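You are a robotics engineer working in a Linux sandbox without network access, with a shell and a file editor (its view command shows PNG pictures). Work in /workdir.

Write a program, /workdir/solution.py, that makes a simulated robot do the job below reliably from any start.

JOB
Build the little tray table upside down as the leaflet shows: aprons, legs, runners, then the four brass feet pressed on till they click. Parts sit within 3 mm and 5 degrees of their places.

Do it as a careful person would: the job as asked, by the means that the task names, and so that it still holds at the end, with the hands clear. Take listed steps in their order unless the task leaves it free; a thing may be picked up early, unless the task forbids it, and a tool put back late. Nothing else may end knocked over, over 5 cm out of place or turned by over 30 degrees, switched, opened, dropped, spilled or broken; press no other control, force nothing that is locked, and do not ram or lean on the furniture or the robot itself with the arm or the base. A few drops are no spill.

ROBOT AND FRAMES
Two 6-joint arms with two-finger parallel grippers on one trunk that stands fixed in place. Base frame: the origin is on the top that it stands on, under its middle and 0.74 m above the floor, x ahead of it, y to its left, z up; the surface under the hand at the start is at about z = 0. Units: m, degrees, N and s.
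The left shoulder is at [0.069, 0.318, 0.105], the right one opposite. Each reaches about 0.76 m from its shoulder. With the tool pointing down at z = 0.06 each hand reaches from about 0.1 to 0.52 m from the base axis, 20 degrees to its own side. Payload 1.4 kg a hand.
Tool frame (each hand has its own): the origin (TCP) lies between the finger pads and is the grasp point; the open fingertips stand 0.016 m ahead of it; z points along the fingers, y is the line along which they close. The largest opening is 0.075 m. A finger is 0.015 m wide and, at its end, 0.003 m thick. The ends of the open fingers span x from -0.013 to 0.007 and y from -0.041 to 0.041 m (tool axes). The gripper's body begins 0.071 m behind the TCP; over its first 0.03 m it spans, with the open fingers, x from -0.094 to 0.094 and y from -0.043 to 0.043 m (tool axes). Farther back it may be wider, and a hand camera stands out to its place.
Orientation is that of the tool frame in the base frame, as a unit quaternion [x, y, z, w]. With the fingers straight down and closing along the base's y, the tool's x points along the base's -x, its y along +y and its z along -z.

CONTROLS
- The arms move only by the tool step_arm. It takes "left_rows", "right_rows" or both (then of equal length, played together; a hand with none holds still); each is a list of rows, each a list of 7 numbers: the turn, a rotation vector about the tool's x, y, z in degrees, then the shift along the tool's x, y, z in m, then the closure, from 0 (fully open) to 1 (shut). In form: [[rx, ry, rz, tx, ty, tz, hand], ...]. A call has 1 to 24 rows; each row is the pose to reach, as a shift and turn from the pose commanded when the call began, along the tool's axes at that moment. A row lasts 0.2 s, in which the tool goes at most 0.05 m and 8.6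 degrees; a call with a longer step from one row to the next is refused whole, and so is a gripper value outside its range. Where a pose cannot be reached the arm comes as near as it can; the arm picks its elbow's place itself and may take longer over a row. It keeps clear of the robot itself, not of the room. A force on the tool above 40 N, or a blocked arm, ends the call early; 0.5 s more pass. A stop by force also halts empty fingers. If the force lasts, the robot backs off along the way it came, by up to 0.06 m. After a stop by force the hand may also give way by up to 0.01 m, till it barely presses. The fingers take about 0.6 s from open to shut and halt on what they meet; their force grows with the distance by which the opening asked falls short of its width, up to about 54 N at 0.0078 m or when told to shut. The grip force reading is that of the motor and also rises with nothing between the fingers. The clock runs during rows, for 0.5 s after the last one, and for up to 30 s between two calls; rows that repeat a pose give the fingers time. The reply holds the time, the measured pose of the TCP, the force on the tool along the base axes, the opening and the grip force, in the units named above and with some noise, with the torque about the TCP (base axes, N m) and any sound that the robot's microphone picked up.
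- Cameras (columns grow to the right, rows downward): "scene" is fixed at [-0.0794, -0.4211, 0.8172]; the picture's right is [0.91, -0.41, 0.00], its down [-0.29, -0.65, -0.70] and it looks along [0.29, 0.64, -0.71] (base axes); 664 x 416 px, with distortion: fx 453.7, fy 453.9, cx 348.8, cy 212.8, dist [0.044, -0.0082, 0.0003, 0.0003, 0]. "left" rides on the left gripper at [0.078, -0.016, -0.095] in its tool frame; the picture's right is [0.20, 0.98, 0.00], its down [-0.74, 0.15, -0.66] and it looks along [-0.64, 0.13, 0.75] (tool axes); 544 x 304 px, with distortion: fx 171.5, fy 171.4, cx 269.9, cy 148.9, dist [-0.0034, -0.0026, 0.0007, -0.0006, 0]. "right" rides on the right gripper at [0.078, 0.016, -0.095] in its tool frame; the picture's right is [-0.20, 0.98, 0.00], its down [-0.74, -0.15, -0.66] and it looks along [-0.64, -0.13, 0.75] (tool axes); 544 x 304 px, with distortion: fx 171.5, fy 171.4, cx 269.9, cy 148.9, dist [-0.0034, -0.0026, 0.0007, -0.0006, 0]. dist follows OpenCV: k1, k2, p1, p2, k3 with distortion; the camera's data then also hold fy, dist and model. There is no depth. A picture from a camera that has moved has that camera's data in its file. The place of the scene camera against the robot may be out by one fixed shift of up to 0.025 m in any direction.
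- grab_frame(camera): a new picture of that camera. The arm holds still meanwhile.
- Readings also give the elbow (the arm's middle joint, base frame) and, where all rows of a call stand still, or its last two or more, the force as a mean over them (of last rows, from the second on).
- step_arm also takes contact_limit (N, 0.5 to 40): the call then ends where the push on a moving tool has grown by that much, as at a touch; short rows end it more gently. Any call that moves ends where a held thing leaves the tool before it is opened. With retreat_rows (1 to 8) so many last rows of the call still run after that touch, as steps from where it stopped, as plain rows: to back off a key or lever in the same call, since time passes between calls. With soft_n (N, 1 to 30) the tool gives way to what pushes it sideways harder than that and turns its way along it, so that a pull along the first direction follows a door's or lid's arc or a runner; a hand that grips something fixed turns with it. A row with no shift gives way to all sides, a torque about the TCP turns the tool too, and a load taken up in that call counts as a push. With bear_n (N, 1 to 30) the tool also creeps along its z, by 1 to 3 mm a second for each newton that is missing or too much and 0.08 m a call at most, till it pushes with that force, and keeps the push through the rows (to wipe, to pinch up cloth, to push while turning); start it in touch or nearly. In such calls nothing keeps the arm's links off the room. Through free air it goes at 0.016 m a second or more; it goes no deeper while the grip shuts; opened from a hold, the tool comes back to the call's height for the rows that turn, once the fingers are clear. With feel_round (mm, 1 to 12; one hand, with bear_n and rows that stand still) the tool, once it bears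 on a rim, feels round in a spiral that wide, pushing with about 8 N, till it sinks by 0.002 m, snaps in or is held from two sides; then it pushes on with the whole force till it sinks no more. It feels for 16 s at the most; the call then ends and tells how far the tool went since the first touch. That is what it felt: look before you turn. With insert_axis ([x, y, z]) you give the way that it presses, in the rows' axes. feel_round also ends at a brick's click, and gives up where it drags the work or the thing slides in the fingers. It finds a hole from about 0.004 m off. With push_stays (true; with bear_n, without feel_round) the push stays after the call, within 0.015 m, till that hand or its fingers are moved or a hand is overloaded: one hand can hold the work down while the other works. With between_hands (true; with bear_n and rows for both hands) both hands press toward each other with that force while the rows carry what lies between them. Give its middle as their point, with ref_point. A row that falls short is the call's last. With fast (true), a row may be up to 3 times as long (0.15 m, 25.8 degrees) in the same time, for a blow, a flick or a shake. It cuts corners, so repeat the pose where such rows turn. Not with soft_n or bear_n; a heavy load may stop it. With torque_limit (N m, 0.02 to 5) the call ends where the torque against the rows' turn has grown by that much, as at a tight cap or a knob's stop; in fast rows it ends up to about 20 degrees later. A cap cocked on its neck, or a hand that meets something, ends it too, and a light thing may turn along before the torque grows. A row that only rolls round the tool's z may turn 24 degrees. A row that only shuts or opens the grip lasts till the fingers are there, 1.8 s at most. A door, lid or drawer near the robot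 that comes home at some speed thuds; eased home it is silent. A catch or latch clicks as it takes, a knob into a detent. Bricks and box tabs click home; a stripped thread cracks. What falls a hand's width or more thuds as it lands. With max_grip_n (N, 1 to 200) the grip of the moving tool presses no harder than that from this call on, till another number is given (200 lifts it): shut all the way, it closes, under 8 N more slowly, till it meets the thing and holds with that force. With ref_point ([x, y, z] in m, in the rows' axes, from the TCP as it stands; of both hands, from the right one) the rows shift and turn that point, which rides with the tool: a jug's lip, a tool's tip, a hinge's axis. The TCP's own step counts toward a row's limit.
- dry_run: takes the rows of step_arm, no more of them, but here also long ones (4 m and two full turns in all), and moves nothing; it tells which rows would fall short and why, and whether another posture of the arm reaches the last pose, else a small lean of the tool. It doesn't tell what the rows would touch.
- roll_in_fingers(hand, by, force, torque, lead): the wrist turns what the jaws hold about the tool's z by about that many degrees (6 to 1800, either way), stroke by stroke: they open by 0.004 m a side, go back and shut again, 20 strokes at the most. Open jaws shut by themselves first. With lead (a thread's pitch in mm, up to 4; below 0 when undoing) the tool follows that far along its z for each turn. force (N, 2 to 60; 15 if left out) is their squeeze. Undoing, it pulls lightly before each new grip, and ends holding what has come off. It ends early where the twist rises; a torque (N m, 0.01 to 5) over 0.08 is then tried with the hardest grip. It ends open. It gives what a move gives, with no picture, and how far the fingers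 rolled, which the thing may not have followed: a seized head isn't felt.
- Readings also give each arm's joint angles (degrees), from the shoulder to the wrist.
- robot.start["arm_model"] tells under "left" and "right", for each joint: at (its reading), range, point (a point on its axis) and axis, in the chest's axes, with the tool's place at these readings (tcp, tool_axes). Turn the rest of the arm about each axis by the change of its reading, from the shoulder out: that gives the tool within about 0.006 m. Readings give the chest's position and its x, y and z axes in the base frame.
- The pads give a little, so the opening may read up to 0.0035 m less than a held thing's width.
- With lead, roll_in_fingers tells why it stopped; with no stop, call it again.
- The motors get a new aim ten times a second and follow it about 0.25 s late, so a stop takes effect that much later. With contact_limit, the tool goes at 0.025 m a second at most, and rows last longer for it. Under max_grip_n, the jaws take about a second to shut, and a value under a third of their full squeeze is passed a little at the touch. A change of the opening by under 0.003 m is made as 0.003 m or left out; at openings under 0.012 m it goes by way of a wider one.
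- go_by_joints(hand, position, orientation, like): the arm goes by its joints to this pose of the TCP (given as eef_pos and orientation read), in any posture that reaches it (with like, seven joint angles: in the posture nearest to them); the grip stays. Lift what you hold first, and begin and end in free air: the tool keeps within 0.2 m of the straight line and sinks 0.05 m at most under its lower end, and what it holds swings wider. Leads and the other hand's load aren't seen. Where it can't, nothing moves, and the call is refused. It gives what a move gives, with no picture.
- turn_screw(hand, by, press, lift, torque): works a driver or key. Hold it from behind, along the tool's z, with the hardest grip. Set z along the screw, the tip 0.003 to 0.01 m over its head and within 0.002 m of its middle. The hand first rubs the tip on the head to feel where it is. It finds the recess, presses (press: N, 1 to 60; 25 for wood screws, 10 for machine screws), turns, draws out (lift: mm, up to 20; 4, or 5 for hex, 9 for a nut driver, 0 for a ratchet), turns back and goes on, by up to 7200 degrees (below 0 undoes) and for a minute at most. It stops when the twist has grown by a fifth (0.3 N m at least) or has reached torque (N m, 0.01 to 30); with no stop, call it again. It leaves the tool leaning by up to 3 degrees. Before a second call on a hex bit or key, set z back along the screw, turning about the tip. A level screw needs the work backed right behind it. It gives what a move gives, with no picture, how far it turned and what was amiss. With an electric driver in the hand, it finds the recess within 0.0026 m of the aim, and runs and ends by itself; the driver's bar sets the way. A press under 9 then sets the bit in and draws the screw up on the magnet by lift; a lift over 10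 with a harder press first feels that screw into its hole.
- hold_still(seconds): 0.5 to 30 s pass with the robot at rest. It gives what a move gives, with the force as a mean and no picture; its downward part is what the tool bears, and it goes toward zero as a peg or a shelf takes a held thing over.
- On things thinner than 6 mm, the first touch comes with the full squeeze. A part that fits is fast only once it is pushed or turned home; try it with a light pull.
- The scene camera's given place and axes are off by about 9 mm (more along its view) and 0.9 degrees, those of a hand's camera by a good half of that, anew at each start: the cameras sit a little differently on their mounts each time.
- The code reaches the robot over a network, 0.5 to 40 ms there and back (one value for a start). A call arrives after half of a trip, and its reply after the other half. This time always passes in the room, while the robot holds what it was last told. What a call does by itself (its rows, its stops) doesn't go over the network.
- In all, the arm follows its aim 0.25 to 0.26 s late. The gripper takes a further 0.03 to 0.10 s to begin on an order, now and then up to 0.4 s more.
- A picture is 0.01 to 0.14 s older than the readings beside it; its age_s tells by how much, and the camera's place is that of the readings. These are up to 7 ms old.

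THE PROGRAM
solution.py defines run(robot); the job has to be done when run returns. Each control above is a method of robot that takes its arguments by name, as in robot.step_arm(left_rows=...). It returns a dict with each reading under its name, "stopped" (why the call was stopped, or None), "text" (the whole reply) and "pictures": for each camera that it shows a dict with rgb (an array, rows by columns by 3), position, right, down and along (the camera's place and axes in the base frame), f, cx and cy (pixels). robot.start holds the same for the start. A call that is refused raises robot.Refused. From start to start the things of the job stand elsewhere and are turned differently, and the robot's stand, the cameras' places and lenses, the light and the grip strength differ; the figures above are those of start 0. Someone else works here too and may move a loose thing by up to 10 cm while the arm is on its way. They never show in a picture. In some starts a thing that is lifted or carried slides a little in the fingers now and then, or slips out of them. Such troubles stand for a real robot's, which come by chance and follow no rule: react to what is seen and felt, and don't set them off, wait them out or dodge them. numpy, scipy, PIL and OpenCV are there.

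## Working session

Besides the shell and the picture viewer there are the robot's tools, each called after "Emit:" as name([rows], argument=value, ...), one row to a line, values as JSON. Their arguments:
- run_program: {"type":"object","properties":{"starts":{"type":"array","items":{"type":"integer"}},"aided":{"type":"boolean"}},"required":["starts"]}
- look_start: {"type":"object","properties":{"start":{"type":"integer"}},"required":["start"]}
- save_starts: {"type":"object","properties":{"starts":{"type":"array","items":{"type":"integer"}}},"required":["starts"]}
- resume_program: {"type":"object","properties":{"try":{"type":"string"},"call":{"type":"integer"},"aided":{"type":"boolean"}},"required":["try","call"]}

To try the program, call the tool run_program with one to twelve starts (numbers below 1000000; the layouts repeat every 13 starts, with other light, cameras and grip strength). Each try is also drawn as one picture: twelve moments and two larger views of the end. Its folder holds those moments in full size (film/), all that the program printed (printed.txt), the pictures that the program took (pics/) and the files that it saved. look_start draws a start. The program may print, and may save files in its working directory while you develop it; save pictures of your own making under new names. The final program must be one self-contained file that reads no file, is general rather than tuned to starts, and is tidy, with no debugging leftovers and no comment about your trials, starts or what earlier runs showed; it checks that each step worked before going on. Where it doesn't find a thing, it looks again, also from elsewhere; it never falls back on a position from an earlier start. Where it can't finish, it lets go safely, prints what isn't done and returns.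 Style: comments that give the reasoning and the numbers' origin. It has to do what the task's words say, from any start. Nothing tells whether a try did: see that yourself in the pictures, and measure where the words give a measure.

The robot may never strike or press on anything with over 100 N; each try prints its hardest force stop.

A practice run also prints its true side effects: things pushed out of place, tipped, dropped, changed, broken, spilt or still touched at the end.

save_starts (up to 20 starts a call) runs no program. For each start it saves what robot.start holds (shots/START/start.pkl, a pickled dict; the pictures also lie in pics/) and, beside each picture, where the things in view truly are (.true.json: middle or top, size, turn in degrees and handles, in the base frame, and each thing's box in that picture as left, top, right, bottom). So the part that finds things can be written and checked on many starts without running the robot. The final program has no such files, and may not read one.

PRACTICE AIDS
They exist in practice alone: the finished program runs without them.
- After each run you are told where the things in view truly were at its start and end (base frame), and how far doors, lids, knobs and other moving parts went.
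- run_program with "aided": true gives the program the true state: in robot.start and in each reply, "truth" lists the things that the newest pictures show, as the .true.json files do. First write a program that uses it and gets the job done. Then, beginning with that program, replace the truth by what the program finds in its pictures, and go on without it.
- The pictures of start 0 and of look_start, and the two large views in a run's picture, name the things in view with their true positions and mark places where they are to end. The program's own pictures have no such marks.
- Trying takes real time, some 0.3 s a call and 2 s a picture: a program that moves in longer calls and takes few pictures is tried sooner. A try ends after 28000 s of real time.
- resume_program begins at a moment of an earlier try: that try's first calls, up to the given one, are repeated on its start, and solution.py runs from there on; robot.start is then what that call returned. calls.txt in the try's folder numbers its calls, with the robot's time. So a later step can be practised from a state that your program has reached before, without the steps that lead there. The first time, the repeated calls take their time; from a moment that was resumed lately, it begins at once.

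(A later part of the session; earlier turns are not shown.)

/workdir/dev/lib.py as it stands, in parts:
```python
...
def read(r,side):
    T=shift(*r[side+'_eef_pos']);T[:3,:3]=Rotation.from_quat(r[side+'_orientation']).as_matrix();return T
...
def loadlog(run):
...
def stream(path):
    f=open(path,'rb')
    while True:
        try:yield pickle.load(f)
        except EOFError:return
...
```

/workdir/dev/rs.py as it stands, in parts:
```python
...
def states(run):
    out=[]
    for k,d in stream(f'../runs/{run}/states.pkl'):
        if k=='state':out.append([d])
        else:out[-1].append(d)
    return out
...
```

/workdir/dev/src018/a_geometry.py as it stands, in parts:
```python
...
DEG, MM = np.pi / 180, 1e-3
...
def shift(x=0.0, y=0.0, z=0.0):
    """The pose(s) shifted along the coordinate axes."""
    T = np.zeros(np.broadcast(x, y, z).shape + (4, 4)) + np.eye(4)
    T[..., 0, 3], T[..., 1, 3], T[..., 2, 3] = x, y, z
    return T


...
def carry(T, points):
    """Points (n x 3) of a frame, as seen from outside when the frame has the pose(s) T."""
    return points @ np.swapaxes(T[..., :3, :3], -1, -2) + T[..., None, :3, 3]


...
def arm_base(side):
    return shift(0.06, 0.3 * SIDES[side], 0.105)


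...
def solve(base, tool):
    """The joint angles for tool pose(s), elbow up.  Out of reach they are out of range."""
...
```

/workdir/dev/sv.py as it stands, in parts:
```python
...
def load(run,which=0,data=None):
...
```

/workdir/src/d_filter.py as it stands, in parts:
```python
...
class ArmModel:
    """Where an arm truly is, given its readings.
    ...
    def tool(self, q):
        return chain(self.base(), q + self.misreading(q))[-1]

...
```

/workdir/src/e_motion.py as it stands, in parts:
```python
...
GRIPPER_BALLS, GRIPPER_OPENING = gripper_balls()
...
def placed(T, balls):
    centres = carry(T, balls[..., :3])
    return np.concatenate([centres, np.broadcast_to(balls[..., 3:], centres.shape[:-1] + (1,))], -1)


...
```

```bash
cd /workdir/dev; cat show.py | head -40; cat rec.py; ls ../runs/019_start53 ../runs/019_start53/film; ls ../runs/019_start53/pics | tail -12; sed -n 345,366p ../runs/019_start53/calls.txt | cut -c1-260
```

```text
# show.py run pic pic ... [-s scale] [-c crop] : pictures with their fitted points
from lib import *
a=sys.argv[1:];run=a.pop(0);sc=2;crop=None;raw=False;cols=None
if '-s' in a:i=a.index('-s');sc=float(a[i+1]);del a[i:i+2]
if '-n' in a:i=a.index('-n');cols=int(a[i+1]);del a[i:i+2]
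if '-c' in a:i=a.index('-c');crop=list(map(int,a[i+1].split(',')));del a[i:i+2]
if '-r' in a:a.remove('-r');raw=True
log=loadlog(run);P=[p for n,k,r in log if n=='grab_frame' for c,p in r['pictures'].items() if c!='scene']
F=[];f=open(f'../runs/{run}/fits.pkl','rb')
while True:
    try:F.append(pickle.load(f))
    except EOFError:break
ims=[]
for n in map(int,a):
    im=cv2.resize(withrgb(P[n-1])['rgb'],None,fx=sc,fy=sc,interpolation=cv2.INTER_CUBIC)
    for m,name,px,sup,pose,good in F:
        if m==n and not raw:
            for u,w in zip(px,sup):cv2.circle(im,tuple(((u+.5)*sc*16-8).astype(int)),14,((0,255,0) if good else (0,255,255)) if w>0.3 else (255,0,255),-1,cv2.LINE_AA,4)
    if crop:im=im[int(crop[1]*sc):int(crop[3]*sc),int(crop[0]*sc):int(crop[2]*sc)].copy()
    cv2.putText(im,str(n),(3,18),0,.7,(255,255,0),2);ims.append(im)
sheet('../pics/a.png',ims,cols or max(1,int(1900//ims[0].shape[1])))
# ---- development harness
import pickle, time, os, traceback
np.set_printoptions(precision=4,suppress=True,linewidth=200)
SC=np.r_[[1/DEG]*3,[1e3]*3]
class Recorder:
    def __init__(s,robot):
        s.r=robot;s.start=robot.start;s.Refused=robot.Refused;s.f=open('log.pkl','wb');s.n=0;s.truth={};s.clock=0;s.put('start',{},robot.start)
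    def put(s,name,k,r):
        r=dict(r);r['pictures']={c:{a:b for a,b in p.items() if a!='rgb'} for c,p in (r.get('pictures') or {}).items()}
        pickle.dump((name,k,r),s.f);s.f.flush();s.clock=r.get('clock',s.clock)
        if r.get('truth'): s.truth=r['truth']
        if r.get('heard') or r.get('stopped'):say('%4d %6.1f  !!'%(s.n,s.clock),name,r.get('heard'),r.get('stopped'))
    def __getattr__(s,name):
        def call(**k):
            r=getattr(s.r,name)(**k);s.n+=1;s.put(name,k,r);return r
        return call
REC=None
LOG=open('log.txt','w') if __name__!='lib' else None
def say(*a,**k):print(*a,file=LOG,flush=True)
def note(*a):
    a=[round(float(x),2) if isinstance(x,(float,np.floating)) else x for x in a]
    say('%4d %6.1f'%(REC.n,REC.clock) if REC else '',*[np.round(x,2) if isinstance(x,(np.ndarray,float)) and np.abs(x).max()>.7 else x for x in a],flush=True)
_observe=Scene.observe
def observe(self,view,thing,*m,**k):
    f=_observe(self,view,thing,*m,**k)
    if REC and REC.verbose and f.points:
        say('        fit',thing.shape.name,'held' if isinstance(thing.parent,Arm) else '',f.points,'q%.2f s%.1f'%(f.quality,f.surprise),'MOVED' if np.any(f.extra) else '','' if f.good else 'BAD',(f.change*SC).round(1))
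    if REC and REC.verbose and f.points: pickle.dump((view.number,thing.shape.name,f.outline.pixel.astype('f4'),f.support.astype('f2'),f.pose,f.good),REC.fits);REC.fits.flush()
    return f
Scene.observe=observe
_fit=Scene.fit
def fit(self,view,thing,extra=0.0):
    f=_fit(self,view,thing,extra)
    if REC and REC.verbose:pickle.dump(dict(view=view.number,name=thing.shape.name,parent=type(thing.parent).__name__,expected=self.expect(view,thing)[0],cov=f.cov,loose=bool(np.any(extra)),hiders=[(np.float32(a),b) for a,b in self.hiders(view,thing).boxes],mount=view.arm.mount(),width=view.width,quality=f.quality,pose=f.pose,camera=view.arm.camera(view.q)[0]),REC.inputs);REC.inputs.flush()
    return f
Scene.fit=fit
_view=Job.view
def view(self,arm):
    v=_view(self,arm);v.number=REC.pics=REC.pics+1
    if REC.verbose:say('      pic',v.number,arm.side,'w%.1f'%(arm.width*1e3))
    return v
Job.view=view
def record(robot):
    global REC
    REC=Recorder(robot);REC.verbose=False;REC.pics=0;REC.states=open('states.pkl','wb');REC.inputs=open('inputs.pkl','wb');REC.fits=open('fits.pkl','wb');return REC
_round=Job.look_round
def look_round(self,rings,*a,**k):
    if rings is INNER_RINGS and REC:
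        T=self.scene.things;own=self.scene.filter.owners
        pickle.dump(('state',dict(n=REC.n,arms=[dict(errors=a.errors,q=a.q,aim=a.aim,seen_at=a.seen_at,bench_colour=a.bench_colour,width=a.width) for a in self.arms],
            things=[(t.shape.name,t.local,None if t.parent is None else own.index(t.parent)) for t in own[2:]],cov=self.scene.filter.cov,setbacks=self.setbacks)),REC.states)
    views=_round(self,rings,*a,**k)
    if REC:pickle.dump(('views',[(v.number,v.arm.side,v.width) for v in views]),REC.states);REC.states.flush()
    return views
Job.look_round=look_round
../runs/019_start53:
calls.txt
film
film.png
fits.pkl
inputs.pkl
log.pkl
log.txt
pics
printed.txt
solution.py
states.pkl

../runs/019_start53/film:
00_0s.png
01_23s.png
02_56s.png
03_89s.png
04_120s.png
05_179s.png
06_252s.png
07_318s.png
08_465s.png
09_583s.png
10_833s.png
11_891s.png
389_left.json
389_left.png
392_left.json
392_left.png
398_left.json
398_left.png
403_left.json
403_left.png
409_left.json
409_left.png
412_scene.json
412_scene.png
345 821.9 s step_arm
346 825.0 s step_arm
347 825.0 s grab_frame
348 827.0 s step_arm
349 831.1 s step_arm
350 833.2 s step_arm
351 845.2 s step_arm
352 845.2 s grab_frame
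353 847.2 s step_arm
354 851.4 s step_arm
355 853.5 s step_arm
356 865.1 s step_arm
357 865.1 s grab_frame
358 867.1 s step_arm
359 871.3 s step_arm
360 873.4 s step_arm
361 885.2 s step_arm
362 885.2 s grab_frame
363 887.2 s step_arm
364 891.3 s step_arm
365 891.4 s grab_frame
```

```bash
cd /workdir/dev; W=200 ./L 019_start54 | grep -v -E "^ *[0-9]+ +[0-9.]+ (check|over part|at part|hole|found .* True|seen|lowered|down)" | head -190
```

```text
  52   69.9 found top [ 310.82 -200.64    0.  ] [ 0.  0. 10.] 0.84 0.91 278.83 False
  52   69.9 found leaflet [ 519.66 -101.21    0.01] [ 0.  0. 10.] 0.51 0.57 159.1 False
  52   69.9 found basket [ 304. -748.    0.] [ 0.  0. 10.] 1.0 0.52 139.44 False
  82  145.9 found leg tray [291.92 148.13   0.24] [ 0.  0. 10.] 0.55 0.27 39.23 False
  82  145.9 found apron tray [ 302.15 -462.47   -0.14] [ 0.  0. 10.] 0.51 0.24 29.8 False
  82  145.9 found runner [ 157.32 -473.06    9.62] [-1.11 -0.61  9.92] 0.61 0.76 68.61 False
  82  145.9 found long apron [ 352.17 -463.55    4.78] [-0.   -0.05 10.  ] 0.63 0.7 52.07 False
  82  145.9 found runner [153.35  18.9   11.21] [ 1.09 -1.1   9.88] 0.56 0.6 47.92 False
  82  145.9 found long apron [ 396.6  -463.92    4.86] [-0.01 -0.07 10.  ] 0.61 0.67 44.22 False
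  82  145.9 found short apron [ 262.79 -463.3     4.31] [-0.01 -0.03 10.  ] 0.61 0.67 39.52 False
  82  145.9 found short apron [ 467.13 -459.27   -0.16] [-0.01  0.   10.  ] 0.49 0.76 26.2 False
  82  145.9 found leg [356.72 185.56   6.23] [-0.01 -0.06 10.  ] 0.71 0.68 52.9 False
  82  145.9 found leg [357.09 254.92   6.12] [ 0.   -0.02 10.  ] 0.65 0.69 46.48 False
  82  145.9 found leg [357.76 114.21   6.79] [ 0.02 -0.01 10.  ] 0.63 0.65 35.89 False
  82  145.9 found leg [358.41  44.28   6.49] [-0.01 -0.02 10.  ] 0.64 0.59 31.6 False
  82  145.9 found foot [302.47 192.46   5.94] [-0.01 -0.01 10.  ] 0.81 0.37 16.47 False
  82  145.9 found foot [317.46  95.75   5.51] [ 0.01 -0.01 10.  ] 0.87 0.3 13.05 False
  82  145.9 found foot [393.36 249.04   5.48] [-0.    0.02 10.  ] 0.81 0.25 8.91 False
  82  145.9 found foot [453.17  69.87   0.62] [ 0.  0. 10.] 0.85 0.29 7.48 False
  82  145.9 stock cpu 42 toN leN baN leN apN ruN loN ruN loN shN shN foN foN foN foN leN leN leN leN 
  82  145.9 MOVE short apron right  [ 467.24 -459.55   -0.57] [-108.    0.   11.] final 0.67 [  0.    0.  180.   -0.   -0.  -28.5] 16.0
  97  204.7 DROPPED short apron 26 27 [ 410.99 -224.42   60.59]
  99  206.7 SETBACK slipped (injected)
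 184  382.7 fallen short apron [ 446. -254.   11.] 36/0.55 36/0.54 36/0.55 37/0.56 36/0.55 37/0.55 36/0.54 37/0.55
 184  382.7 found short apron [ 430.13 -247.59    4.57] [-0.   10.    0.07] 0.56 0.49 37.02 False
 184  382.7 stock cpu 66 toN leN baN leN apN ruN loN loN ruN shN shN foN foN foN foN leN leN leN leN 
 184  382.7 TRUTH short apron [0.456, -0.254, 0.004] 90 err [-1. -0.  1.] tilt 89 
 184  382.7 MOVE short apron right  [ 262.27 -463.55    4.31] [-108.    0.   11.] final 4.06 [  7.85   0.   179.83  -1.39  -0.   -28.96] 16.0
 195  428.9 MOVE short apron right held [ 261.65 -461.79   41.24] [-108.    0.   11.] final 0.62 [  7.66  -0.02 179.75  -1.62  -0.03 -28.26] 16.0
 212  457.8 released [ 0.27  0.26  0.27 -0.49  0.14 -0.89] True
 212  457.8 SETBACK no short apron can be brought to its place
 284  596.5 stock cpu 33 toN shT leN baN leN apN ruN loN ruN loN shN foN foN foN foN leN leN leN leN 
 284  596.5 TRUTH short apron [0.456, -0.254, 0.004] 90 err [ 0. -1. -0.] tilt 89 
 284  596.5 SETBACK no short apron can be brought to its place
 365  787.5 fallen short apron [ 444. -254.   11.] 32/0.48 32/0.48 32/0.47 32/0.48 32/0.48 32/0.49 37/0.56 32/0.49
 365  787.5 found short apron [ 430.78 -248.28    3.76] [ 0.   10.    0.13] 0.56 0.56 36.87 False
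 365  787.5 stock cpu 73 toN shT leN baN apN leN ruN ruN loN loN shN foN foN foN foN leN leN leN leN 
 365  787.5 TRUTH short apron [0.456, -0.254, 0.004] 90 err [-1. -1. -0.] tilt 89 
 365  787.5 SETBACK no short apron can be brought to its place
 436  944.3 stock cpu 34 toN shT leN baN leN apN ruN ruN loN loN shN foN foN foN foN leN leN leN leN 
 436  944.3 TRUTH short apron [0.456, -0.254, 0.004] 90 err [ 0. -1. -1.] tilt 89 
 436  944.3 SETBACK no short apron can be brought to its place
 517 1137.4 fallen short apron [ 446. -250.   11.] 36/0.49 36/0.49 35/0.49 35/0.48 36/0.49 36/0.49 36/0.49 36/0.49
 517 1137.4 found short apron [ 430.81 -248.22    3.61] [ 0.01 10.    0.14] 0.49 0.6 35.84 False
 517 1137.4 stock cpu 64 toN shT leN baN apN leN ruN loN ruN loN shN foN foN foN foN leN leN leN leN 
 517 1137.4 TRUTH short apron [0.456, -0.254, 0.004] 90 err [-0. -1. -0.] tilt 89 
 517 1137.4 MOVE leg left  [356.05 254.55   5.91] [ 82. -66.  11.] final 0.85 [  2.62  19.89 -14.85  -0.     0.   -73.5 ] 30.0
 531 1195.8 DROPPED leg 38 43 [ 233.57 -104.66   95.35]
 532 1196.8 SETBACK slipped (injected)
 616 1371.9 fallen leg [324. -88.  11.] 51/0.44 28/0.24 16/0.14 28/0.24 16/0.14 26/0.22 19/0.16 16/0.14
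 627 1423.6 fallen leg [  14. -866.   26.] 0/0.00 0/0.00 0/0.00 0/0.00 0/0.00 0/0.00 0/0.00 0/0.00
 627 1423.6 found leg [269.17 -86.77  18.39] [ 9.19  3.83 -0.91] 0.44 0.85 51.41 False
 627 1423.6 stock cpu 128 toN shT leN baN leN apN ruN ruN loN loN shN leN foN foN foN foN leN leN leN 
 627 1423.6 TRUTH forked leg [0.336, -0.092, 0.013] 95 err [ 2.  0. -0.] tilt 95 
 627 1423.6 TRUTH short apron [0.456, -0.254, 0.004] 90 err [ 0. -1. -1.] tilt 89 
 627 1423.6 MOVE leg left  [269.23 -86.74  18.32]   24.27 [132.71  -0.   121.61 -13.45  -0.   -18.82] 34.0
 639 1475.0 MOVE leg left held [268.68 -86.23  52.3 ] [200.  50. 100.] hand over 26.17 [132.78   0.12 121.52 -13.07  -0.03 -18.74] 0.0
 657 1518.1 MOVE leg right held [199.03  48.37 140.55] [240. -40.   0.]  2.18 [  0.01 -15.     0.19   0.9   -0.38 -73.21] 30.0
 662 1530.1 put [ 0.14 -0.6   0.18  0.65  2.29  7.83]
 663 1534.2 put [ 0.16 -0.6   0.02  0.59  2.25  1.43]
 666 1538.4 MOVE foot left  [392.64 249.13   4.91] [ 82. -66. 119.] final 1.88 [  2.62 -19.89  14.85   5.29   1.42 -19.59] 30.0
 674 1559.3 SETBACK a foot isn't where it was
 757 1727.9 fallen short apron [ 444. -252.   11.] 41/0.55 41/0.55 41/0.55 41/0.55 40/0.54 41/0.55 40/0.55 36/0.48
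 757 1727.9 found short apron [ 430.82 -247.98    3.7 ] [-0.01 10.    0.23] 0.55 0.63 40.9 False
 769 1782.7 fallen foot [382. 222.  11.] 12/0.67 9/0.49 8/0.42 9/0.51 7/0.41 10/0.56 10/0.54 7/0.37
 769 1782.7 found foot [382.55 221.32   6.33] [ 0.   -0.01 10.  ] 0.67 0.28 11.69 False
 769 1782.7 stock cpu 87 toN shT leN baN leN apN ruN loN loN ruN shN leN foN foN foN foN leN leN leN 
 769 1782.7 TRUTH short apron [0.456, -0.254, 0.004] 90 err [-0. -0.  0.] tilt 89 
 769 1782.7 MOVE foot right  [302.06 192.72   4.87] [-82.  66. 119.] final 2.16 [  38.96    0.   -175.73    6.76    0.    -19.54] 30.0
 784 1823.7  !! step_arm thud None
 784 1823.7 DROPPED foot 10 20 [324.39 -41.25 262.59]
 785 1824.6 SETBACK slipped (injected)
 868 2002.6 fallen short apron [ 444. -250.   11.] 35/0.48 35/0.48 40/0.55 35/0.48 35/0.48 35/0.48 35/0.48 36/0.48
 868 2002.6 found short apron [ 430.77 -248.21    4.03] [ 0.   10.   -0.05] 0.55 0.6 40.16 False
 880 2060.1 fallen foot [330.  66.  11.] 15/0.78 15/0.75 14/0.73 11/0.59 8/0.46 9/0.45 10/0.52 6/0.35
 880 2060.1 found foot [323.42  63.83  13.61] [-10.     0.01   0.03] 0.78 0.32 15.27 False
 880 2060.1 stock cpu 94 toN shT leN baN leN apN ruN ruN loN loN shN leN foN foN foN foN leN leN leN 
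 880 2060.1 TRUTH brass foot [0.339, 0.063, 0.014] 88 err [ 3.  0. -1.] tilt 90 
 880 2060.1 TRUTH short apron [0.456, -0.254, 0.004] 90 err [-0. -1. -1.] tilt 89 
 880 2060.1 MOVE foot left  [323.28  64.01  13.51]   59.84 [159.66   0.   -83.11  12.29   0.     2.1 ] 30.0
 891 2101.4 MOVE foot left held [321.79  65.47  50.13] [303.21 594.44   8.82]  29.99 [159.57   0.33 -83.06  12.43   0.     2.19] 0.0
 895 2122.9 put [-0.08  0.36 -0.47 -7.26 -1.03  0.11]
 896 2127.1 put [ 0.01  0.12 -0.17  2.38 -1.21 -0.53]
 898 2128.9  !! step_arm thud, thud None
 980 2295.2 fallen short apron [ 444. -252.   11.] 34/0.48 34/0.47 34/0.48 34/0.48 35/0.48 39/0.55 34/0.48 35/0.48
 980 2295.2 found short apron [ 430.79 -248.29    3.97] [ 0.   10.   -0.11] 0.55 0.59 39.36 False
 992 2352.0 fallen foot [112. -36.  11.] 0/0.00 0/0.00
1004 2383.5 fallen foot [ 152. -118.  125.] 0/0.00 0/0.00 0/0.00 0/0.00 0/0.00 0/0.00 0/0.00 0/0.00
1004 2383.5 stock cpu 123 toN shT leN baN leN apN ruN ruN loN loN shN leN foN foN foN leN leN leN 
1004 2383.5 TRUTH brass foot [0.277, 0.541, -0.731] 88 err [ 119. -324.  742.] tilt 0 MISSED
1004 2383.5 TRUTH short apron [0.456, -0.254, 0.004] 90 err [-0. -1. -1.] tilt 89 
1004 2383.5 MOVE long apron right  [ 396.37 -463.11    4.44] [  0. -66.  11.] final 1.51 [  7.85   0.   179.83 -43.39  -0.   -28.96] 16.0
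1018 2437.5 DROPPED long apron 7 17 [ 394.8  -379.98  139.24]
1019 2438.4 SETBACK slipped (injected)
1103 2607.1 fallen long apron [ 396. -408.   11.] 86/0.55 85/0.54 85/0.54 85/0.54 86/0.55 86/0.55 86/0.55 86/0.55
1103 2607.1 found long apron [ 405.57 -401.32   17.82] [ -0.18 -10.     0.18] 0.55 0.75 85.8 False
1114 2654.0 fallen long apron [ 350. -468.   26.] 0/0.54 0/0.08 19/0.15 18/0.14 25/0.20 9/0.07 8/0.07 6/0.07
1124 2700.2 fallen long apron [ 366. -580.   11.] 0/0.00 0/0.00 0/0.05 0/0.00 0/0.00 0/0.06 0/0.08 0/0.06
1135 2747.9 fallen long apron [ 348. -352.   26.] 0/0.00 0/0.00 0/0.00 0/0.00 0/0.00 0/0.00 0/0.00 0/0.00
1135 2747.9 stock cpu 233 toN shT leN baN leN apN ruN ruN shN loN leN foN foN foN leN leN leN 
1135 2747.9 TRUTH brass foot [0.277, 0.541, -0.731] 88 err [ 119. -322.  743.] tilt 0 MISSED
1135 2747.9 TRUTH short apron [0.456, -0.254, 0.004] 90 err [ 0. -1. -0.] tilt 89 
1135 2747.9 TRUTH long apron [0.4, -0.412, 0.019] 89 err [-1.  0. -1.] tilt 89 
1135 2747.9 TRUTH long apron [0.358, -0.465, 0.021] 9 err [41. 53. -3.] tilt 89 MISSED
1135 2747.9 MOVE long apron right  [ 405.5  -401.38   17.79]   11.52 [  0.   127.28 127.28  92.    -8.   -16.  ] 44.0
1148 2799.1 MOVE long apron right held [ 408.42 -401.86   56.25] [300. 250. 100.] hand over 5.68 [ -0.5  127.29 127.25  91.54  -8.11 -16.06] 0.0
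1165 2842.4 SLID [ 0.24 -0.49 -0.17  1.47  0.06 -0.51] 0.69
1165 2842.4 MOVE long apron left held [301.24 253.25 134.94] [  0. -66.  11.] final 0.37 [  0.21 -14.32  -0.17  47.57  -0.04 -30.47] 16.0
1183 2886.7 released [ 0.29 -0.31  0.12  1.    0.09 -0.21] True
1183 2886.7 MOVE foot left  [453.27  69.01   0.33] [ 82. -66. 119.] final 2.82 [ 15.69 -15.69  89.    -0.     5.47 -19.59] 30.0
1195 2910.1  !! step_arm thud None
1195 2910.1 DROPPED foot 5 15 [369.14  90.32 180.3 ]
1196 2911.0 SETBACK slipped (injected)
1279 3073.5 fallen long apron [ 348. -462.   26.] 79/0.57 79/0.57 10/0.08 10/0.08 19/0.16 0/0.00 19/0.15 8/0.08
1290 3120.8 fallen short apron [ 350. -420.   26.] 39/0.30 10/0.08 0/0.00 9/0.07 0/0.00 8/0.07 8/0.07 8/0.08
1290 3120.8 found long apron [ 352.98 -462.7     5.14] [ 0.   -1.52  9.88] 0.57 0.72 93.74 False
1302 3175.6 fallen short apron [ 156. -858.   26.] 0/0.00 0/0.00 0/0.00 0/0.00 0/0.00 0/0.00 0/0.00 0/0.00
1313 3224.8 fallen short apron [ 444. -252.   11.] 29/0.45 30/0.46 30/0.46 30/0.46 30/0.46 30/0.46 30/0.46 30/0.46
1313 3224.8 found short apron [ 431.03 -247.39    3.33] [-0.01 10.    0.28] 0.46 0.53 30.02 False
1326 3285.2 fallen foot [404.  56.  11.] 11/0.70 11/0.68 6/0.39 6/0.37 7/0.40 8/0.48 7/0.40 6/0.38
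1326 3285.2 found foot [403.82  56.33  17.27] [ -0.     0.02 -10.  ] 0.7 0.29 11.2 False
1338 3330.6 fallen foot [112. -34.  11.] 0/0.00 0/0.08 0/0.10 0/0.00 0/0.00 0/0.00
1350 3371.4 fallen foot [ 150. -116.  125.] 0/0.00 0/0.00 0/0.00 0/0.00 0/0.06 0/0.00 0/0.00 0/0.00
1350 3371.4 stock cpu 287 toN shT loT leN baN apN leN ruN ruN loN shN leN foN foN foN leN leN leN 
1350 3371.4 TRUTH brass foot [0.414, 0.053, 0.012] 180 err [ 2.  1. -0.] tilt 180 
1350 3371.4 TRUTH brass foot [0.277, 0.541, -0.731] 88 err [ 118. -323.  742.] tilt 0 MISSED
1350 3371.4 TRUTH short apron [0.456, -0.254, 0.004] 90 err [-0.  0. -0.] tilt 88 
1350 3371.4 MOVE foot left  [404.1   57.    18.22]   66.08 [-37.72 140.78  11.89  -7.45  -4.3    5.79] 24.0
1365 3426.1 MOVE foot left held [404.5   56.28  54.72] [303.18 594.49  10.97]  37.3 [-38.18 140.31  12.16  -6.61  -3.79   6.9 ] 0.0
1369 3443.0 put [-0.12 -0.36 -0.06  6.28 -2.05 -2.95]
1370 3447.2 put [ 0.   -0.18  0.07 -3.07  1.89  0.25]
1372 3449.0  !! step_arm thud None
1458 3646.8 fallen foot [112. -36.  11.] 0/0.00 0/0.00 0/0.00 0/0.00 0/0.07 0/0.00
1470 3682.2 fallen foot [ 152. -116.  125.] 0/0.00 0/0.00 0/0.00 0/0.00 0/0.00 0/0.00 0/0.00 0/0.00
1470 3682.2 stock cpu 77 toN shT loT leN baN leN apN ruN ruN loN shN leN foN foN leN leN leN 
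1470 3682.2 TRUTH brass foot [0.236, 0.954, -0.733] 180 err [ 160. -736.  745.] tilt 0 MISSED
1470 3682.2 TRUTH brass foot [0.277, 0.541, -0.731] 88 err [ 119. -323.  743.] tilt 0 MISSED
1470 3682.2 TRUTH short apron [0.456, -0.254, 0.004] 90 err [ 1. -1. -1.] tilt 88 
```

```bash
cd /workdir/dev; python3 -c "
import cv2,numpy as np
a=cv2.imread('../runs/019_start53/film/10_833s.png');b=cv2.imread('../runs/019_start54/film/00_0s.png');print(a.shape)
c=cv2.imread('../runs/019_start53/pics/412_scene.png');d=cv2.imread('../runs/019_start53/pics/403_left.png')
h=400
r=lambda i:cv2.resize(i,(int(i.shape[1]*h/i.shape[0]),h))
t=np.hstack([r(a),r(b)]);u=np.hstack([r(c),r(d)]);w=max(t.shape[1],u.shape[1])
p=lambda i:np.pad(i,((0,0),(0,w-i.shape[1]),(0,0)))
cv2.imwrite('../pics/a.png',np.vstack([p(t),p(u)]))"
```

```text
(400, 640, 3)
```

View /workdir/pics/a.png

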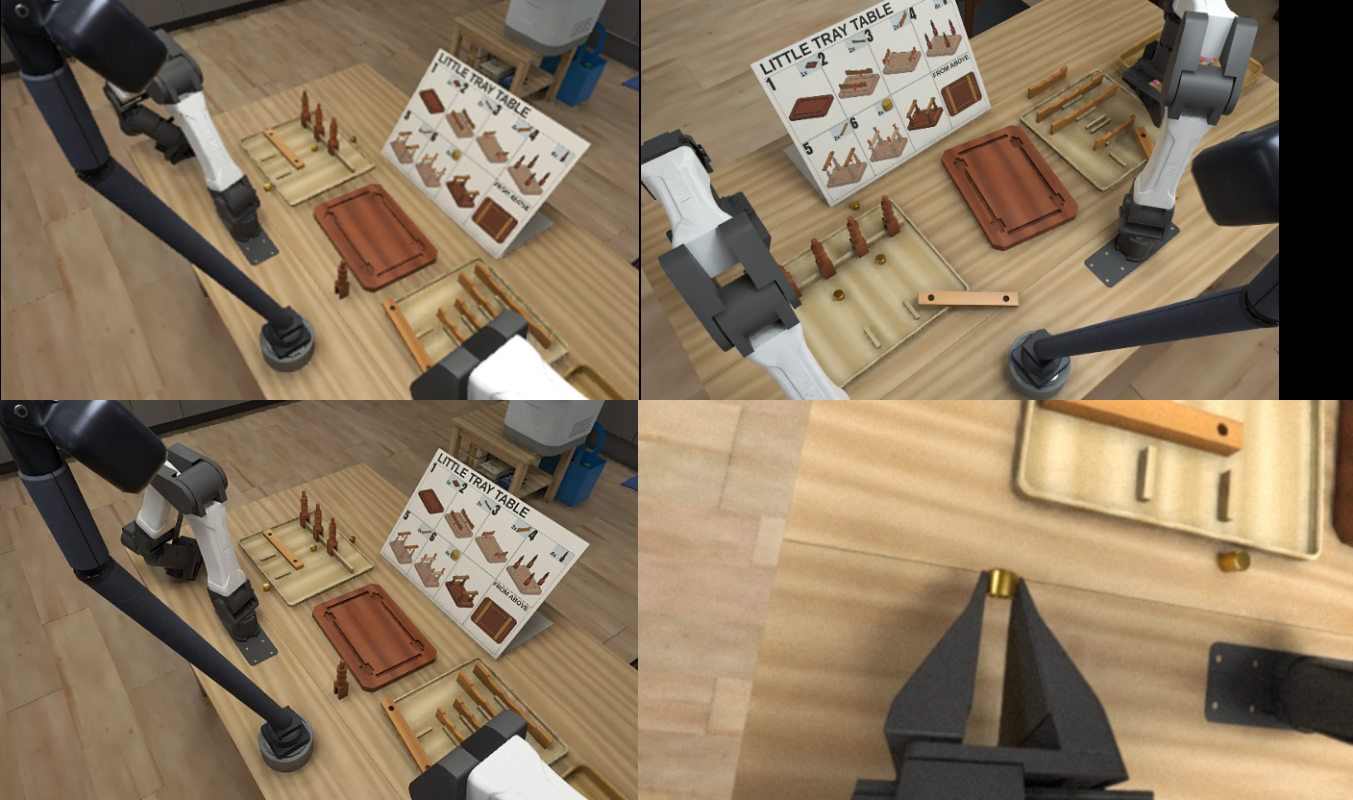

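```bash
cd /workdir/dev; cat lib.py; cat fake.py | head -50; cat > t.py <<'E'
from lib import *
log=loadlog('019_start53')
for i in (346,348,349,353,354,358,359,363,364):
    n,k,r=log[i]
    T=shift(*r['left_eef_pos']);T[:3,:3]=Rotation.from_quat(r['left_orientation']).as_matrix()
    print(i,n,r['left_eef_pos'],T[2,:3].round(2),r['left_joint angles'],r['left_ft_force'],r['left_ft_torque'],r['stopped'])
    q=solve(arm_base('left'),T)
    B=placed(T,GRIPPER_BALLS+0.018*GRIPPER_OPENING);z=B[:,2]-B[:,3];print('   ',z.min(),GRIPPER_BALLS[z.argmin()],q/DEG)
print(log[349][2]['text'])
E
python3 t.py
```

```text
import os
os.environ['OMP_NUM_THREADS']=os.environ['OPENBLAS_NUM_THREADS']='1'
import glob,pickle,time,sys
for _f in sorted(glob.glob('/workdir/src/*.py')): exec(compile(open(_f).read(),_f,'exec'))
np.set_printoptions(precision=4,suppress=True,linewidth=170)
SC=np.r_[[1/DEG]*3,[1e3]*3]
def read(r,side):
    T=shift(*r[side+'_eef_pos']);T[:3,:3]=Rotation.from_quat(r[side+'_orientation']).as_matrix();return T
def sheet(name,ims,cols):
    H=max(i.shape[0] for i in ims);W=max(i.shape[1] for i in ims)
    ims=[cv2.copyMakeBorder(i,0,H-i.shape[0],0,W-i.shape[1],0) for i in ims]
    while len(ims)%cols: ims.append(ims[0]*0)
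    cv2.imwrite(name,np.vstack([np.hstack(ims[i:i+cols]) for i in range(0,len(ims),cols)])[...,::-1])
def draw(v,fits,sc=2,text='',mask=True):
    im=cv2.resize(np.clip(v.rgb,0,255).astype(np.uint8),None,fx=sc,fy=sc,interpolation=cv2.INTER_CUBIC)
    if mask: cv2.drawContours(im,cv2.findContours(cv2.resize(v.open,None,fx=sc,fy=sc,interpolation=cv2.INTER_NEAREST),cv2.RETR_LIST,cv2.CHAIN_APPROX_NONE)[0],-1,(0,160,255),1)
    for f in fits:
        if f.points:
            for u,w in zip(f.outline.pixel,f.support): cv2.circle(im,tuple(((u+.5)*sc*16-8).astype(int)),12,(0,255,0) if w>0.3 else (255,0,255),-1,cv2.LINE_AA,4)
    cv2.putText(im,text,(3,16),0,.55,(0,0,0),3);cv2.putText(im,text,(3,16),0,.55,(255,255,0),1)
    return im
def loadlog(run):
    d=f'/workdir/runs/{run}';f=open(d+'/log.pkl','rb');log=[]
    while True:
        try:log.append(pickle.load(f))
        except EOFError:break
    files=sorted(glob.glob(d+'/pics/*.png'),key=lambda p:int(os.path.basename(p).split('_')[0]));by={}
    for p in files:by.setdefault(os.path.basename(p)[:-4].split('_')[1],[]).append(p)
    for n,k,r in log:
        for c,p in r['pictures'].items():
            if by.get(c):p['file']=by[c].pop(0)
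    return log
def withrgb(p): return dict(p,rgb=cv2.imread(p['file'])[...,::-1])
KIND={'tray table top':TOP,'long apron':LONG_APRON,'short apron':SHORT_APRON,'foot runner':RUNNER,'forked leg':LEG,'brass foot':FOOT}
def alltruth(log):
    out=[]
    for n,k,r in log:
        for t in r.get('truth') or []:
            if not any(o['name']==t['name'] and norm(np.subtract(o['centre'],t['centre']))<.004 for o in out):out.append(t)
    return out
def truepose(t,sign=1):
    return shift(*t['centre'])@turn(Z,t['yaw']*DEG)@turn(Y,sign*t.get('tilt',0)*DEG)@shift(z=-t['size'][2]/2)
def survey(run):
    log=loadlog(run);st=log[0][2];arms={s:ArmModel(s,inv(read(st,s))@camera_pose(st['pictures'][s])) for s in SIDES};views=[]
    for n,k,r in log:
        if 'left_eef_pos' in r:last=r
        for s,p in r['pictures'].items():
            if s!='scene':v=View(withrgb(p),arms[s],last[s+'_width']);v.file=p['file'];views.append(v)
    return log,arms,views
def scatter(x,y,c,title=''):
    im=np.full((520,620,3),255,np.uint8);lo=np.array([min(x),min(y)]);hi=np.array([max(x),max(y)])
    f=lambda a,b:(int(60+(a-lo[0])/(hi[0]-lo[0])*540),int(480-(b-lo[1])/(hi[1]-lo[1])*450))
    for k,(l,h) in enumerate(zip(lo,hi)):
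        st=10**np.floor(np.log10((h-l)/4));st*=1 if (h-l)/st<10 else 2 if (h-l)/st<20 else 5
        for t in np.arange(np.ceil(l/st),h/st)*st:
            a,b=(f(t,lo[1]),f(t,hi[1])) if k==0 else (f(lo[0],t),f(hi[0],t))
            cv2.line(im,a,b,(220,220,220));cv2.putText(im,'%g'%round(t,4),(a[0]-10,500) if k==0 else (5,a[1]+4),0,.4,(0,0,0))
    for a,b,k in zip(x,y,c):cv2.circle(im,f(a,b),2,[(0,160,0),(255,0,0),(0,0,255),(200,150,0),(200,0,200),(0,180,180),(0,0,0)][int(k)],-1)
    cv2.putText(im,title,(60,18),0,.55,(0,0,0));return im
SHAPES={s.name:s for s in (TOP,LEG,RUNNER,FOOT,LONG_APRON,SHORT_APRON)}
def stream(path):
    f=open(path,'rb')
    while True:
        try:yield pickle.load(f)
        except EOFError:return
class FixedArm:
    def __init__(s,mount):s.side='left';s.nominal_mount=s.m=mount
    def mount(s):return s.m
def inputs(run,want=lambda d:True):
    log=loadlog(run);P=[p for n,k,r in log if n=='grab_frame' for c,p in r['pictures'].items() if c!='scene'];last=None
    for d in stream(f'../runs/{run}/inputs.pkl'):
        if not want(d):continue
        if last!=d['view']:
            v=View(withrgb(P[d['view']-1]),FixedArm(d['mount']),d['width']);v.mask_gripper();last=d['view'];v.number=last
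        d['shape']=SHAPES[d['name']];d['hiders']=Boxes([(np.float64(a),b) for a,b in d['hiders']]);yield v,d
RUNS=lambda p:sorted(os.path.basename(x) for x in glob.glob(f'../runs/{p}*'))
# kinematic stand-in, to catch programming errors before a run
from lib import *
class Fake:
    class Refused(Exception):pass
    def __init__(s,n):
        s.start=pickle.load(open(f'/workdir/shots/{n}/start.pkl','rb'));s.T={h:read(s.start,h) for h in SIDES};s.w={h:.075 for h in SIDES};s.t=0;s.rows=0
    def reply(s):
        r=dict(s.start);r['stopped']=None;r['clock']=s.t
        for h in SIDES:r[h+'_eef_pos']=s.T[h][:3,3].tolist();r[h+'_orientation']=Rotation.from_matrix(s.T[h][:3,:3]).as_quat().tolist();r[h+'_width']=s.w[h]
        return r
    def step_arm(s,**k):
        for h in SIDES:
            if h+'_rows' in k:
                R=k[h+'_rows'];assert len(R)<=24;P=s.T[h]
                for r in R:
                    T=s.T[h]@delta(np.array(r[:6])*np.repeat([DEG,1],3));d=twist(inv(P)@T);assert norm(d[:3])<8.6*DEG and norm(d[3:])<.05,d;P=T
                s.T[h]=P;s.w[h]=.075*(1-R[-1][6]);s.t+=.2*len(R)+.5
        return s.reply()
    def dry_run(s,**k):print('dry');return dict(text='ok')
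    def go_by_joints(s,**k):return s.reply()
    def grab_frame(s,camera):
        if camera!='scene':print(camera,s.T[camera][:3,3],solve(arm_base(camera),s.T[camera]).__truediv__(DEG).round())
        return dict(pictures=s.start['pictures'])
if __name__=='__main__':
    os.chdir('/tmp');exec(open('/workdir/dev/rec.py').read());exec(open('/workdir/dev/'+sys.argv[1]).read());t=time.time();run(Fake(int(sys.argv[2])));print(time.time()-t)
346 step_arm [0.0972, 0.525, 0.0623] [ 0.66  0.03 -0.75] [-106.3, 24.7, 0.0, 108.8, 79.5, 63.2, 37.3] [-1.0, 1.5, -0.4] [0.0, 0.02, -0.04] None
    0.04572396320618685 [-0.0058 -0.0016  0.0144  0.0016] [106.2847  24.6142 108.838   79.4039 -26.7992  37.3396]
348 step_arm [0.0963, 0.5267, 0.0305] [ 0.66  0.03 -0.75] [-106.3, 28.8, 0.0, 110.9, 73.3, 63.3, 37.3] [-0.8, 0.4, 3.5] [0.14, 0.31, -0.09] None
    0.013907958938553115 [-0.0058 -0.0016  0.0144  0.0016] [106.3264  28.8055 110.9419  73.2203 -26.7098  37.297 ]
349 step_arm [0.0967, 0.5278, 0.0309] [ 0.67  0.03 -0.74] [-106.5, 28.9, 0.0, 110.9, 73.2, 62.7, 37.4] [-2.1, 0.8, 7.6] [0.31, 0.71, 0.05] None
    0.014365493267451736 [-0.0058 -0.0016  0.0144  0.0016] [106.5247  28.9446 110.9081  73.2301 -27.2603  37.4917]
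353 step_arm [0.0963, 0.5668, 0.0319] [ 0.66  0.03 -0.75] [-104.6, 35.3, 0.0, 99.6, 77.2, 62.1, 39.0] [0.3, 0.6, 1.4] [0.06, 0.12, -0.07] None
    0.015347966261676163 [-0.0058 -0.0016  0.0144  0.0016] [104.5827  35.3086  99.5905  77.1756 -27.9009  39.0276]
354 step_arm [0.0967, 0.5678, 0.0318] [ 0.66  0.02 -0.75] [-104.7, 35.4, 0.0, 99.7, 77.0, 61.7, 39.2] [-1.6, -0.2, 6.1] [0.29, 0.67, 0.0] None
    0.015283419924465585 [-0.0058 -0.0016  0.0144  0.0016] [104.6819  35.3566  99.6452  76.997  -28.2981  39.3041]
358 step_arm [0.0951, 0.6027, 0.0314] [ 0.66  0.   -0.75] [-109.8, 25.4, 0.0, 113.6, 56.9, 51.1, 65.6] [0.5, -1.0, 1.5] [0.01, 0.29, -0.02] None
    0.015121735532436535 [-0.0058 -0.0016  0.0144  0.0016] [109.7804  25.4083 113.5627  56.9326 -38.8242  65.564 ]
359 step_arm [0.0954, 0.6051, 0.0327] [ 0.68  0.   -0.74] [-110.1, 25.6, 0.0, 113.6, 56.7, 50.0, 66.2] [-0.6, 0.2, 6.8] [-0.13, 0.78, -0.01] None
    0.016510822282710263 [-0.0058 -0.0016  0.0144  0.0016] [110.0353  25.6235 113.6232  56.6296 -40.0226  66.2403]
363 step_arm [0.0952, 0.5983, 0.0312] [ 0.68 -0.01 -0.74] [-111.6, 4.5, 0.0, 142.0, 23.8, 48.3, 103.2] [0.7, -2.3, 5.7] [-0.38, 0.6, 0.11] None
    0.014873590900431796 [-0.0058  0.0016  0.0144  0.0016] [111.6122   4.5108 142.0633  23.7046 -41.6915 103.2111]
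364 step_arm [0.0948, 0.599, 0.0335] [ 0.69 -0.01 -0.72] [-112.2, 4.7, 0.0, 142.4, 23.0, 46.8, 103.4] [-1.5, -7.6, 14.2] [-0.67, 1.59, 0.67] None
    0.017351439556596838 [-0.0058  0.0016  0.0144  0.0016] [112.137    4.6266 142.3631  23.0732 -43.1202 103.4678]
clock: 831.1
left_eef_pos: [0.0967, 0.5278, 0.0309]
left_orientation: [0.907, -0.224, 0.343, 0.1]
left_ft_force: [-2.1, 0.8, 7.6]
left_ft_torque: [0.31, 0.71, 0.05]
left_width: 0.0165
left_finger_force: 55.1
left_joint angles: [-106.5, 28.9, 0.0, 110.9, 73.2, 62.7, 37.4]
left_elbow: [0.0179, 0.4421, 0.3361]
right_eef_pos: [0.0592, -0.5805, 0.2523]
right_orientation: [0.689, 0.692, -0.154, 0.151]
right_ft_force: [-0.3, -0.2, -0.5]
right_ft_torque: [0.01, 0.0, 0.0]
right_width: 0.0031
right_finger_force: 0.0
right_joint angles: [-90.0, -4.8, 0.0, 80.0, 79.9, 90.2, -0.3]
right_elbow: [0.0601, -0.2979, 0.368]
left joints allow a turn about the tool's z of: [160.0, -80.0]
chest position: [-0.0, 0.0001, 0.105]
chest axes: [[1.0, 0.0, 0.0], [0.0, 1.0, 0.0001], [0.0, -0.0001, 1.0]]
```

```bash
cd /workdir/dev; cat > t.py <<'E'
from lib import *
log=loadlog('019_start53')
S=[s for k,s in stream('../runs/019_start53/states.pkl') if k=='state'][-1]
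a=ArmModel('left',np.eye(4));a.errors=S['arms'][0]['errors'];print(a.errors[:6]/DEG)
for i in (341,348,349,354,359,364):
    n,k,r=log[i]
    T=read(r,'left');q=solve(arm_base('left'),T);T=a.tool(q)
    B=placed(T,GRIPPER_BALLS+0.018*GRIPPER_OPENING);z=B[:,2]-B[:,3]*np.where(B[:,3]>.02,1.2,1);o=np.argsort(z)
    big=B[:,3]>.01
    print(i,T[:3,3],T[2,:3].round(2),np.degrees(np.arcsin(T[2,0])).round(1),z.min(),z[big].min(),GRIPPER_BALLS[big][z[big].argmin()],carry(T,np.array([[-.09,0,-.0605],[-.094,0,-.071],[-.083,0,-.069]]))[:,2],r['left_ft_force'],r['left_ft_torque'])
E
python3 t.py; python3 - <<'E'
import pickle
s=pickle.load(open('/workdir/shots/0/start.pkl','rb'))
print(s.keys())
E
python3 -c "
import json;d=json.load(open('/workdir/shots/0/pics/000_scene.true.json'));print(type(d));print([ (t['name'],t.get('size')) for t in (d if isinstance(d,list) else d['things'])][-8:])"
```

```text
[ 0.1065  0.8524 -0.412   0.2984 -0.6196 -1.9537]
dict_keys(['stopped', 'text', 'clock', 'left_eef_pos', 'left_orientation', 'left_ft_force', 'left_ft_torque', 'left_width', 'left_finger_force', 'left_joint angles', 'left_elbow', 'right_eef_pos', 'right_orientation', 'right_ft_force', 'right_ft_torque', 'right_width', 'right_finger_force', 'right_joint angles', 'right_elbow', 'chest position', 'chest axes', 'pictures', 'arm_model'])
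<class 'dict'>
[('forked leg', [0.022, 0.022, 0.117]), ('forked leg', [0.022, 0.022, 0.117]), ('forked leg', [0.022, 0.022, 0.117]), ('brass foot', [0.018, 0.018, 0.013]), ('brass foot', [0.018, 0.018, 0.013]), ('brass foot', [0.018, 0.018, 0.013]), ('brass foot', [0.018, 0.018, 0.013]), ('patchwork cloth', None)]Traceback (most recent call last):
  File "/workdir/dev/t.py", line 7, in <module>
    T=read(r,'left');q=solve(arm_base('left'),T);T=a.tool(q)
  File "/workdir/dev/lib.py", line 8, in read
    T=shift(*r[side+'_eef_pos']);T[:3,:3]=Rotation.from_quat(r[side+'_orientation']).as_matrix();return T
             ~^^^^^^^^^^^^^^^^^
KeyError: 'left_eef_pos'
```

```bash
cd /workdir/dev; sed -i 's/(341,348/(340,348/' t.py; python3 t.py
```

```text
[ 0.1065  0.8524 -0.412   0.2984 -0.6196 -1.9537]
340 [0.3388 0.4904 0.0211] [-0.65 -0.   -0.76] -40.2 0.005632020175364638 0.011647775587793285 [ 0.08   0.    -0.118  0.04 ] [0.1254 0.136  0.1274] [-0.8, -0.6, -0.6] [-0.01, -0.04, -0.02]
348 [0.0897 0.5251 0.0265] [ 0.69  0.   -0.73] 43.5 0.010353208986070409 0.012195492927645834 [-0.072 -0.024 -0.085  0.022] [0.0085 0.0133 0.0195] [-0.8, 0.4, 3.5] [0.14, 0.31, -0.09]
349 [0.09   0.5262 0.0268] [ 0.69 -0.   -0.72] 43.9 0.0107964151663119 0.011845424244870863 [-0.072  0.024 -0.085  0.022] [0.0081 0.0129 0.0191] [-2.1, 0.8, 7.6] [0.31, 0.71, 0.05]
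354 [0.09   0.5659 0.0268] [ 0.69 -0.   -0.72] 43.7 0.010757012517106389 0.012065135244522445 [-0.072  0.024 -0.085  0.022] [0.0084 0.0132 0.0193] [-1.6, -0.2, 6.1] [0.29, 0.67, 0.0]
359 [0.0891 0.6022 0.0275] [ 0.7  -0.   -0.72] 44.3 0.01144550149215652 0.011478098577020136 [-0.072  0.024 -0.085  0.022] [0.0079 0.0126 0.0188] [-0.6, 0.2, 6.8] [-0.13, 0.78, -0.01]
364 [0.0894 0.5957 0.0285] [ 0.71  0.   -0.71] 45.0 0.011359556009539012 0.011359556009539012 [-0.072 -0.024 -0.085  0.022] [0.0077 0.0123 0.0187] [-1.5, -7.6, 14.2] [-0.67, 1.59, 0.67]
```

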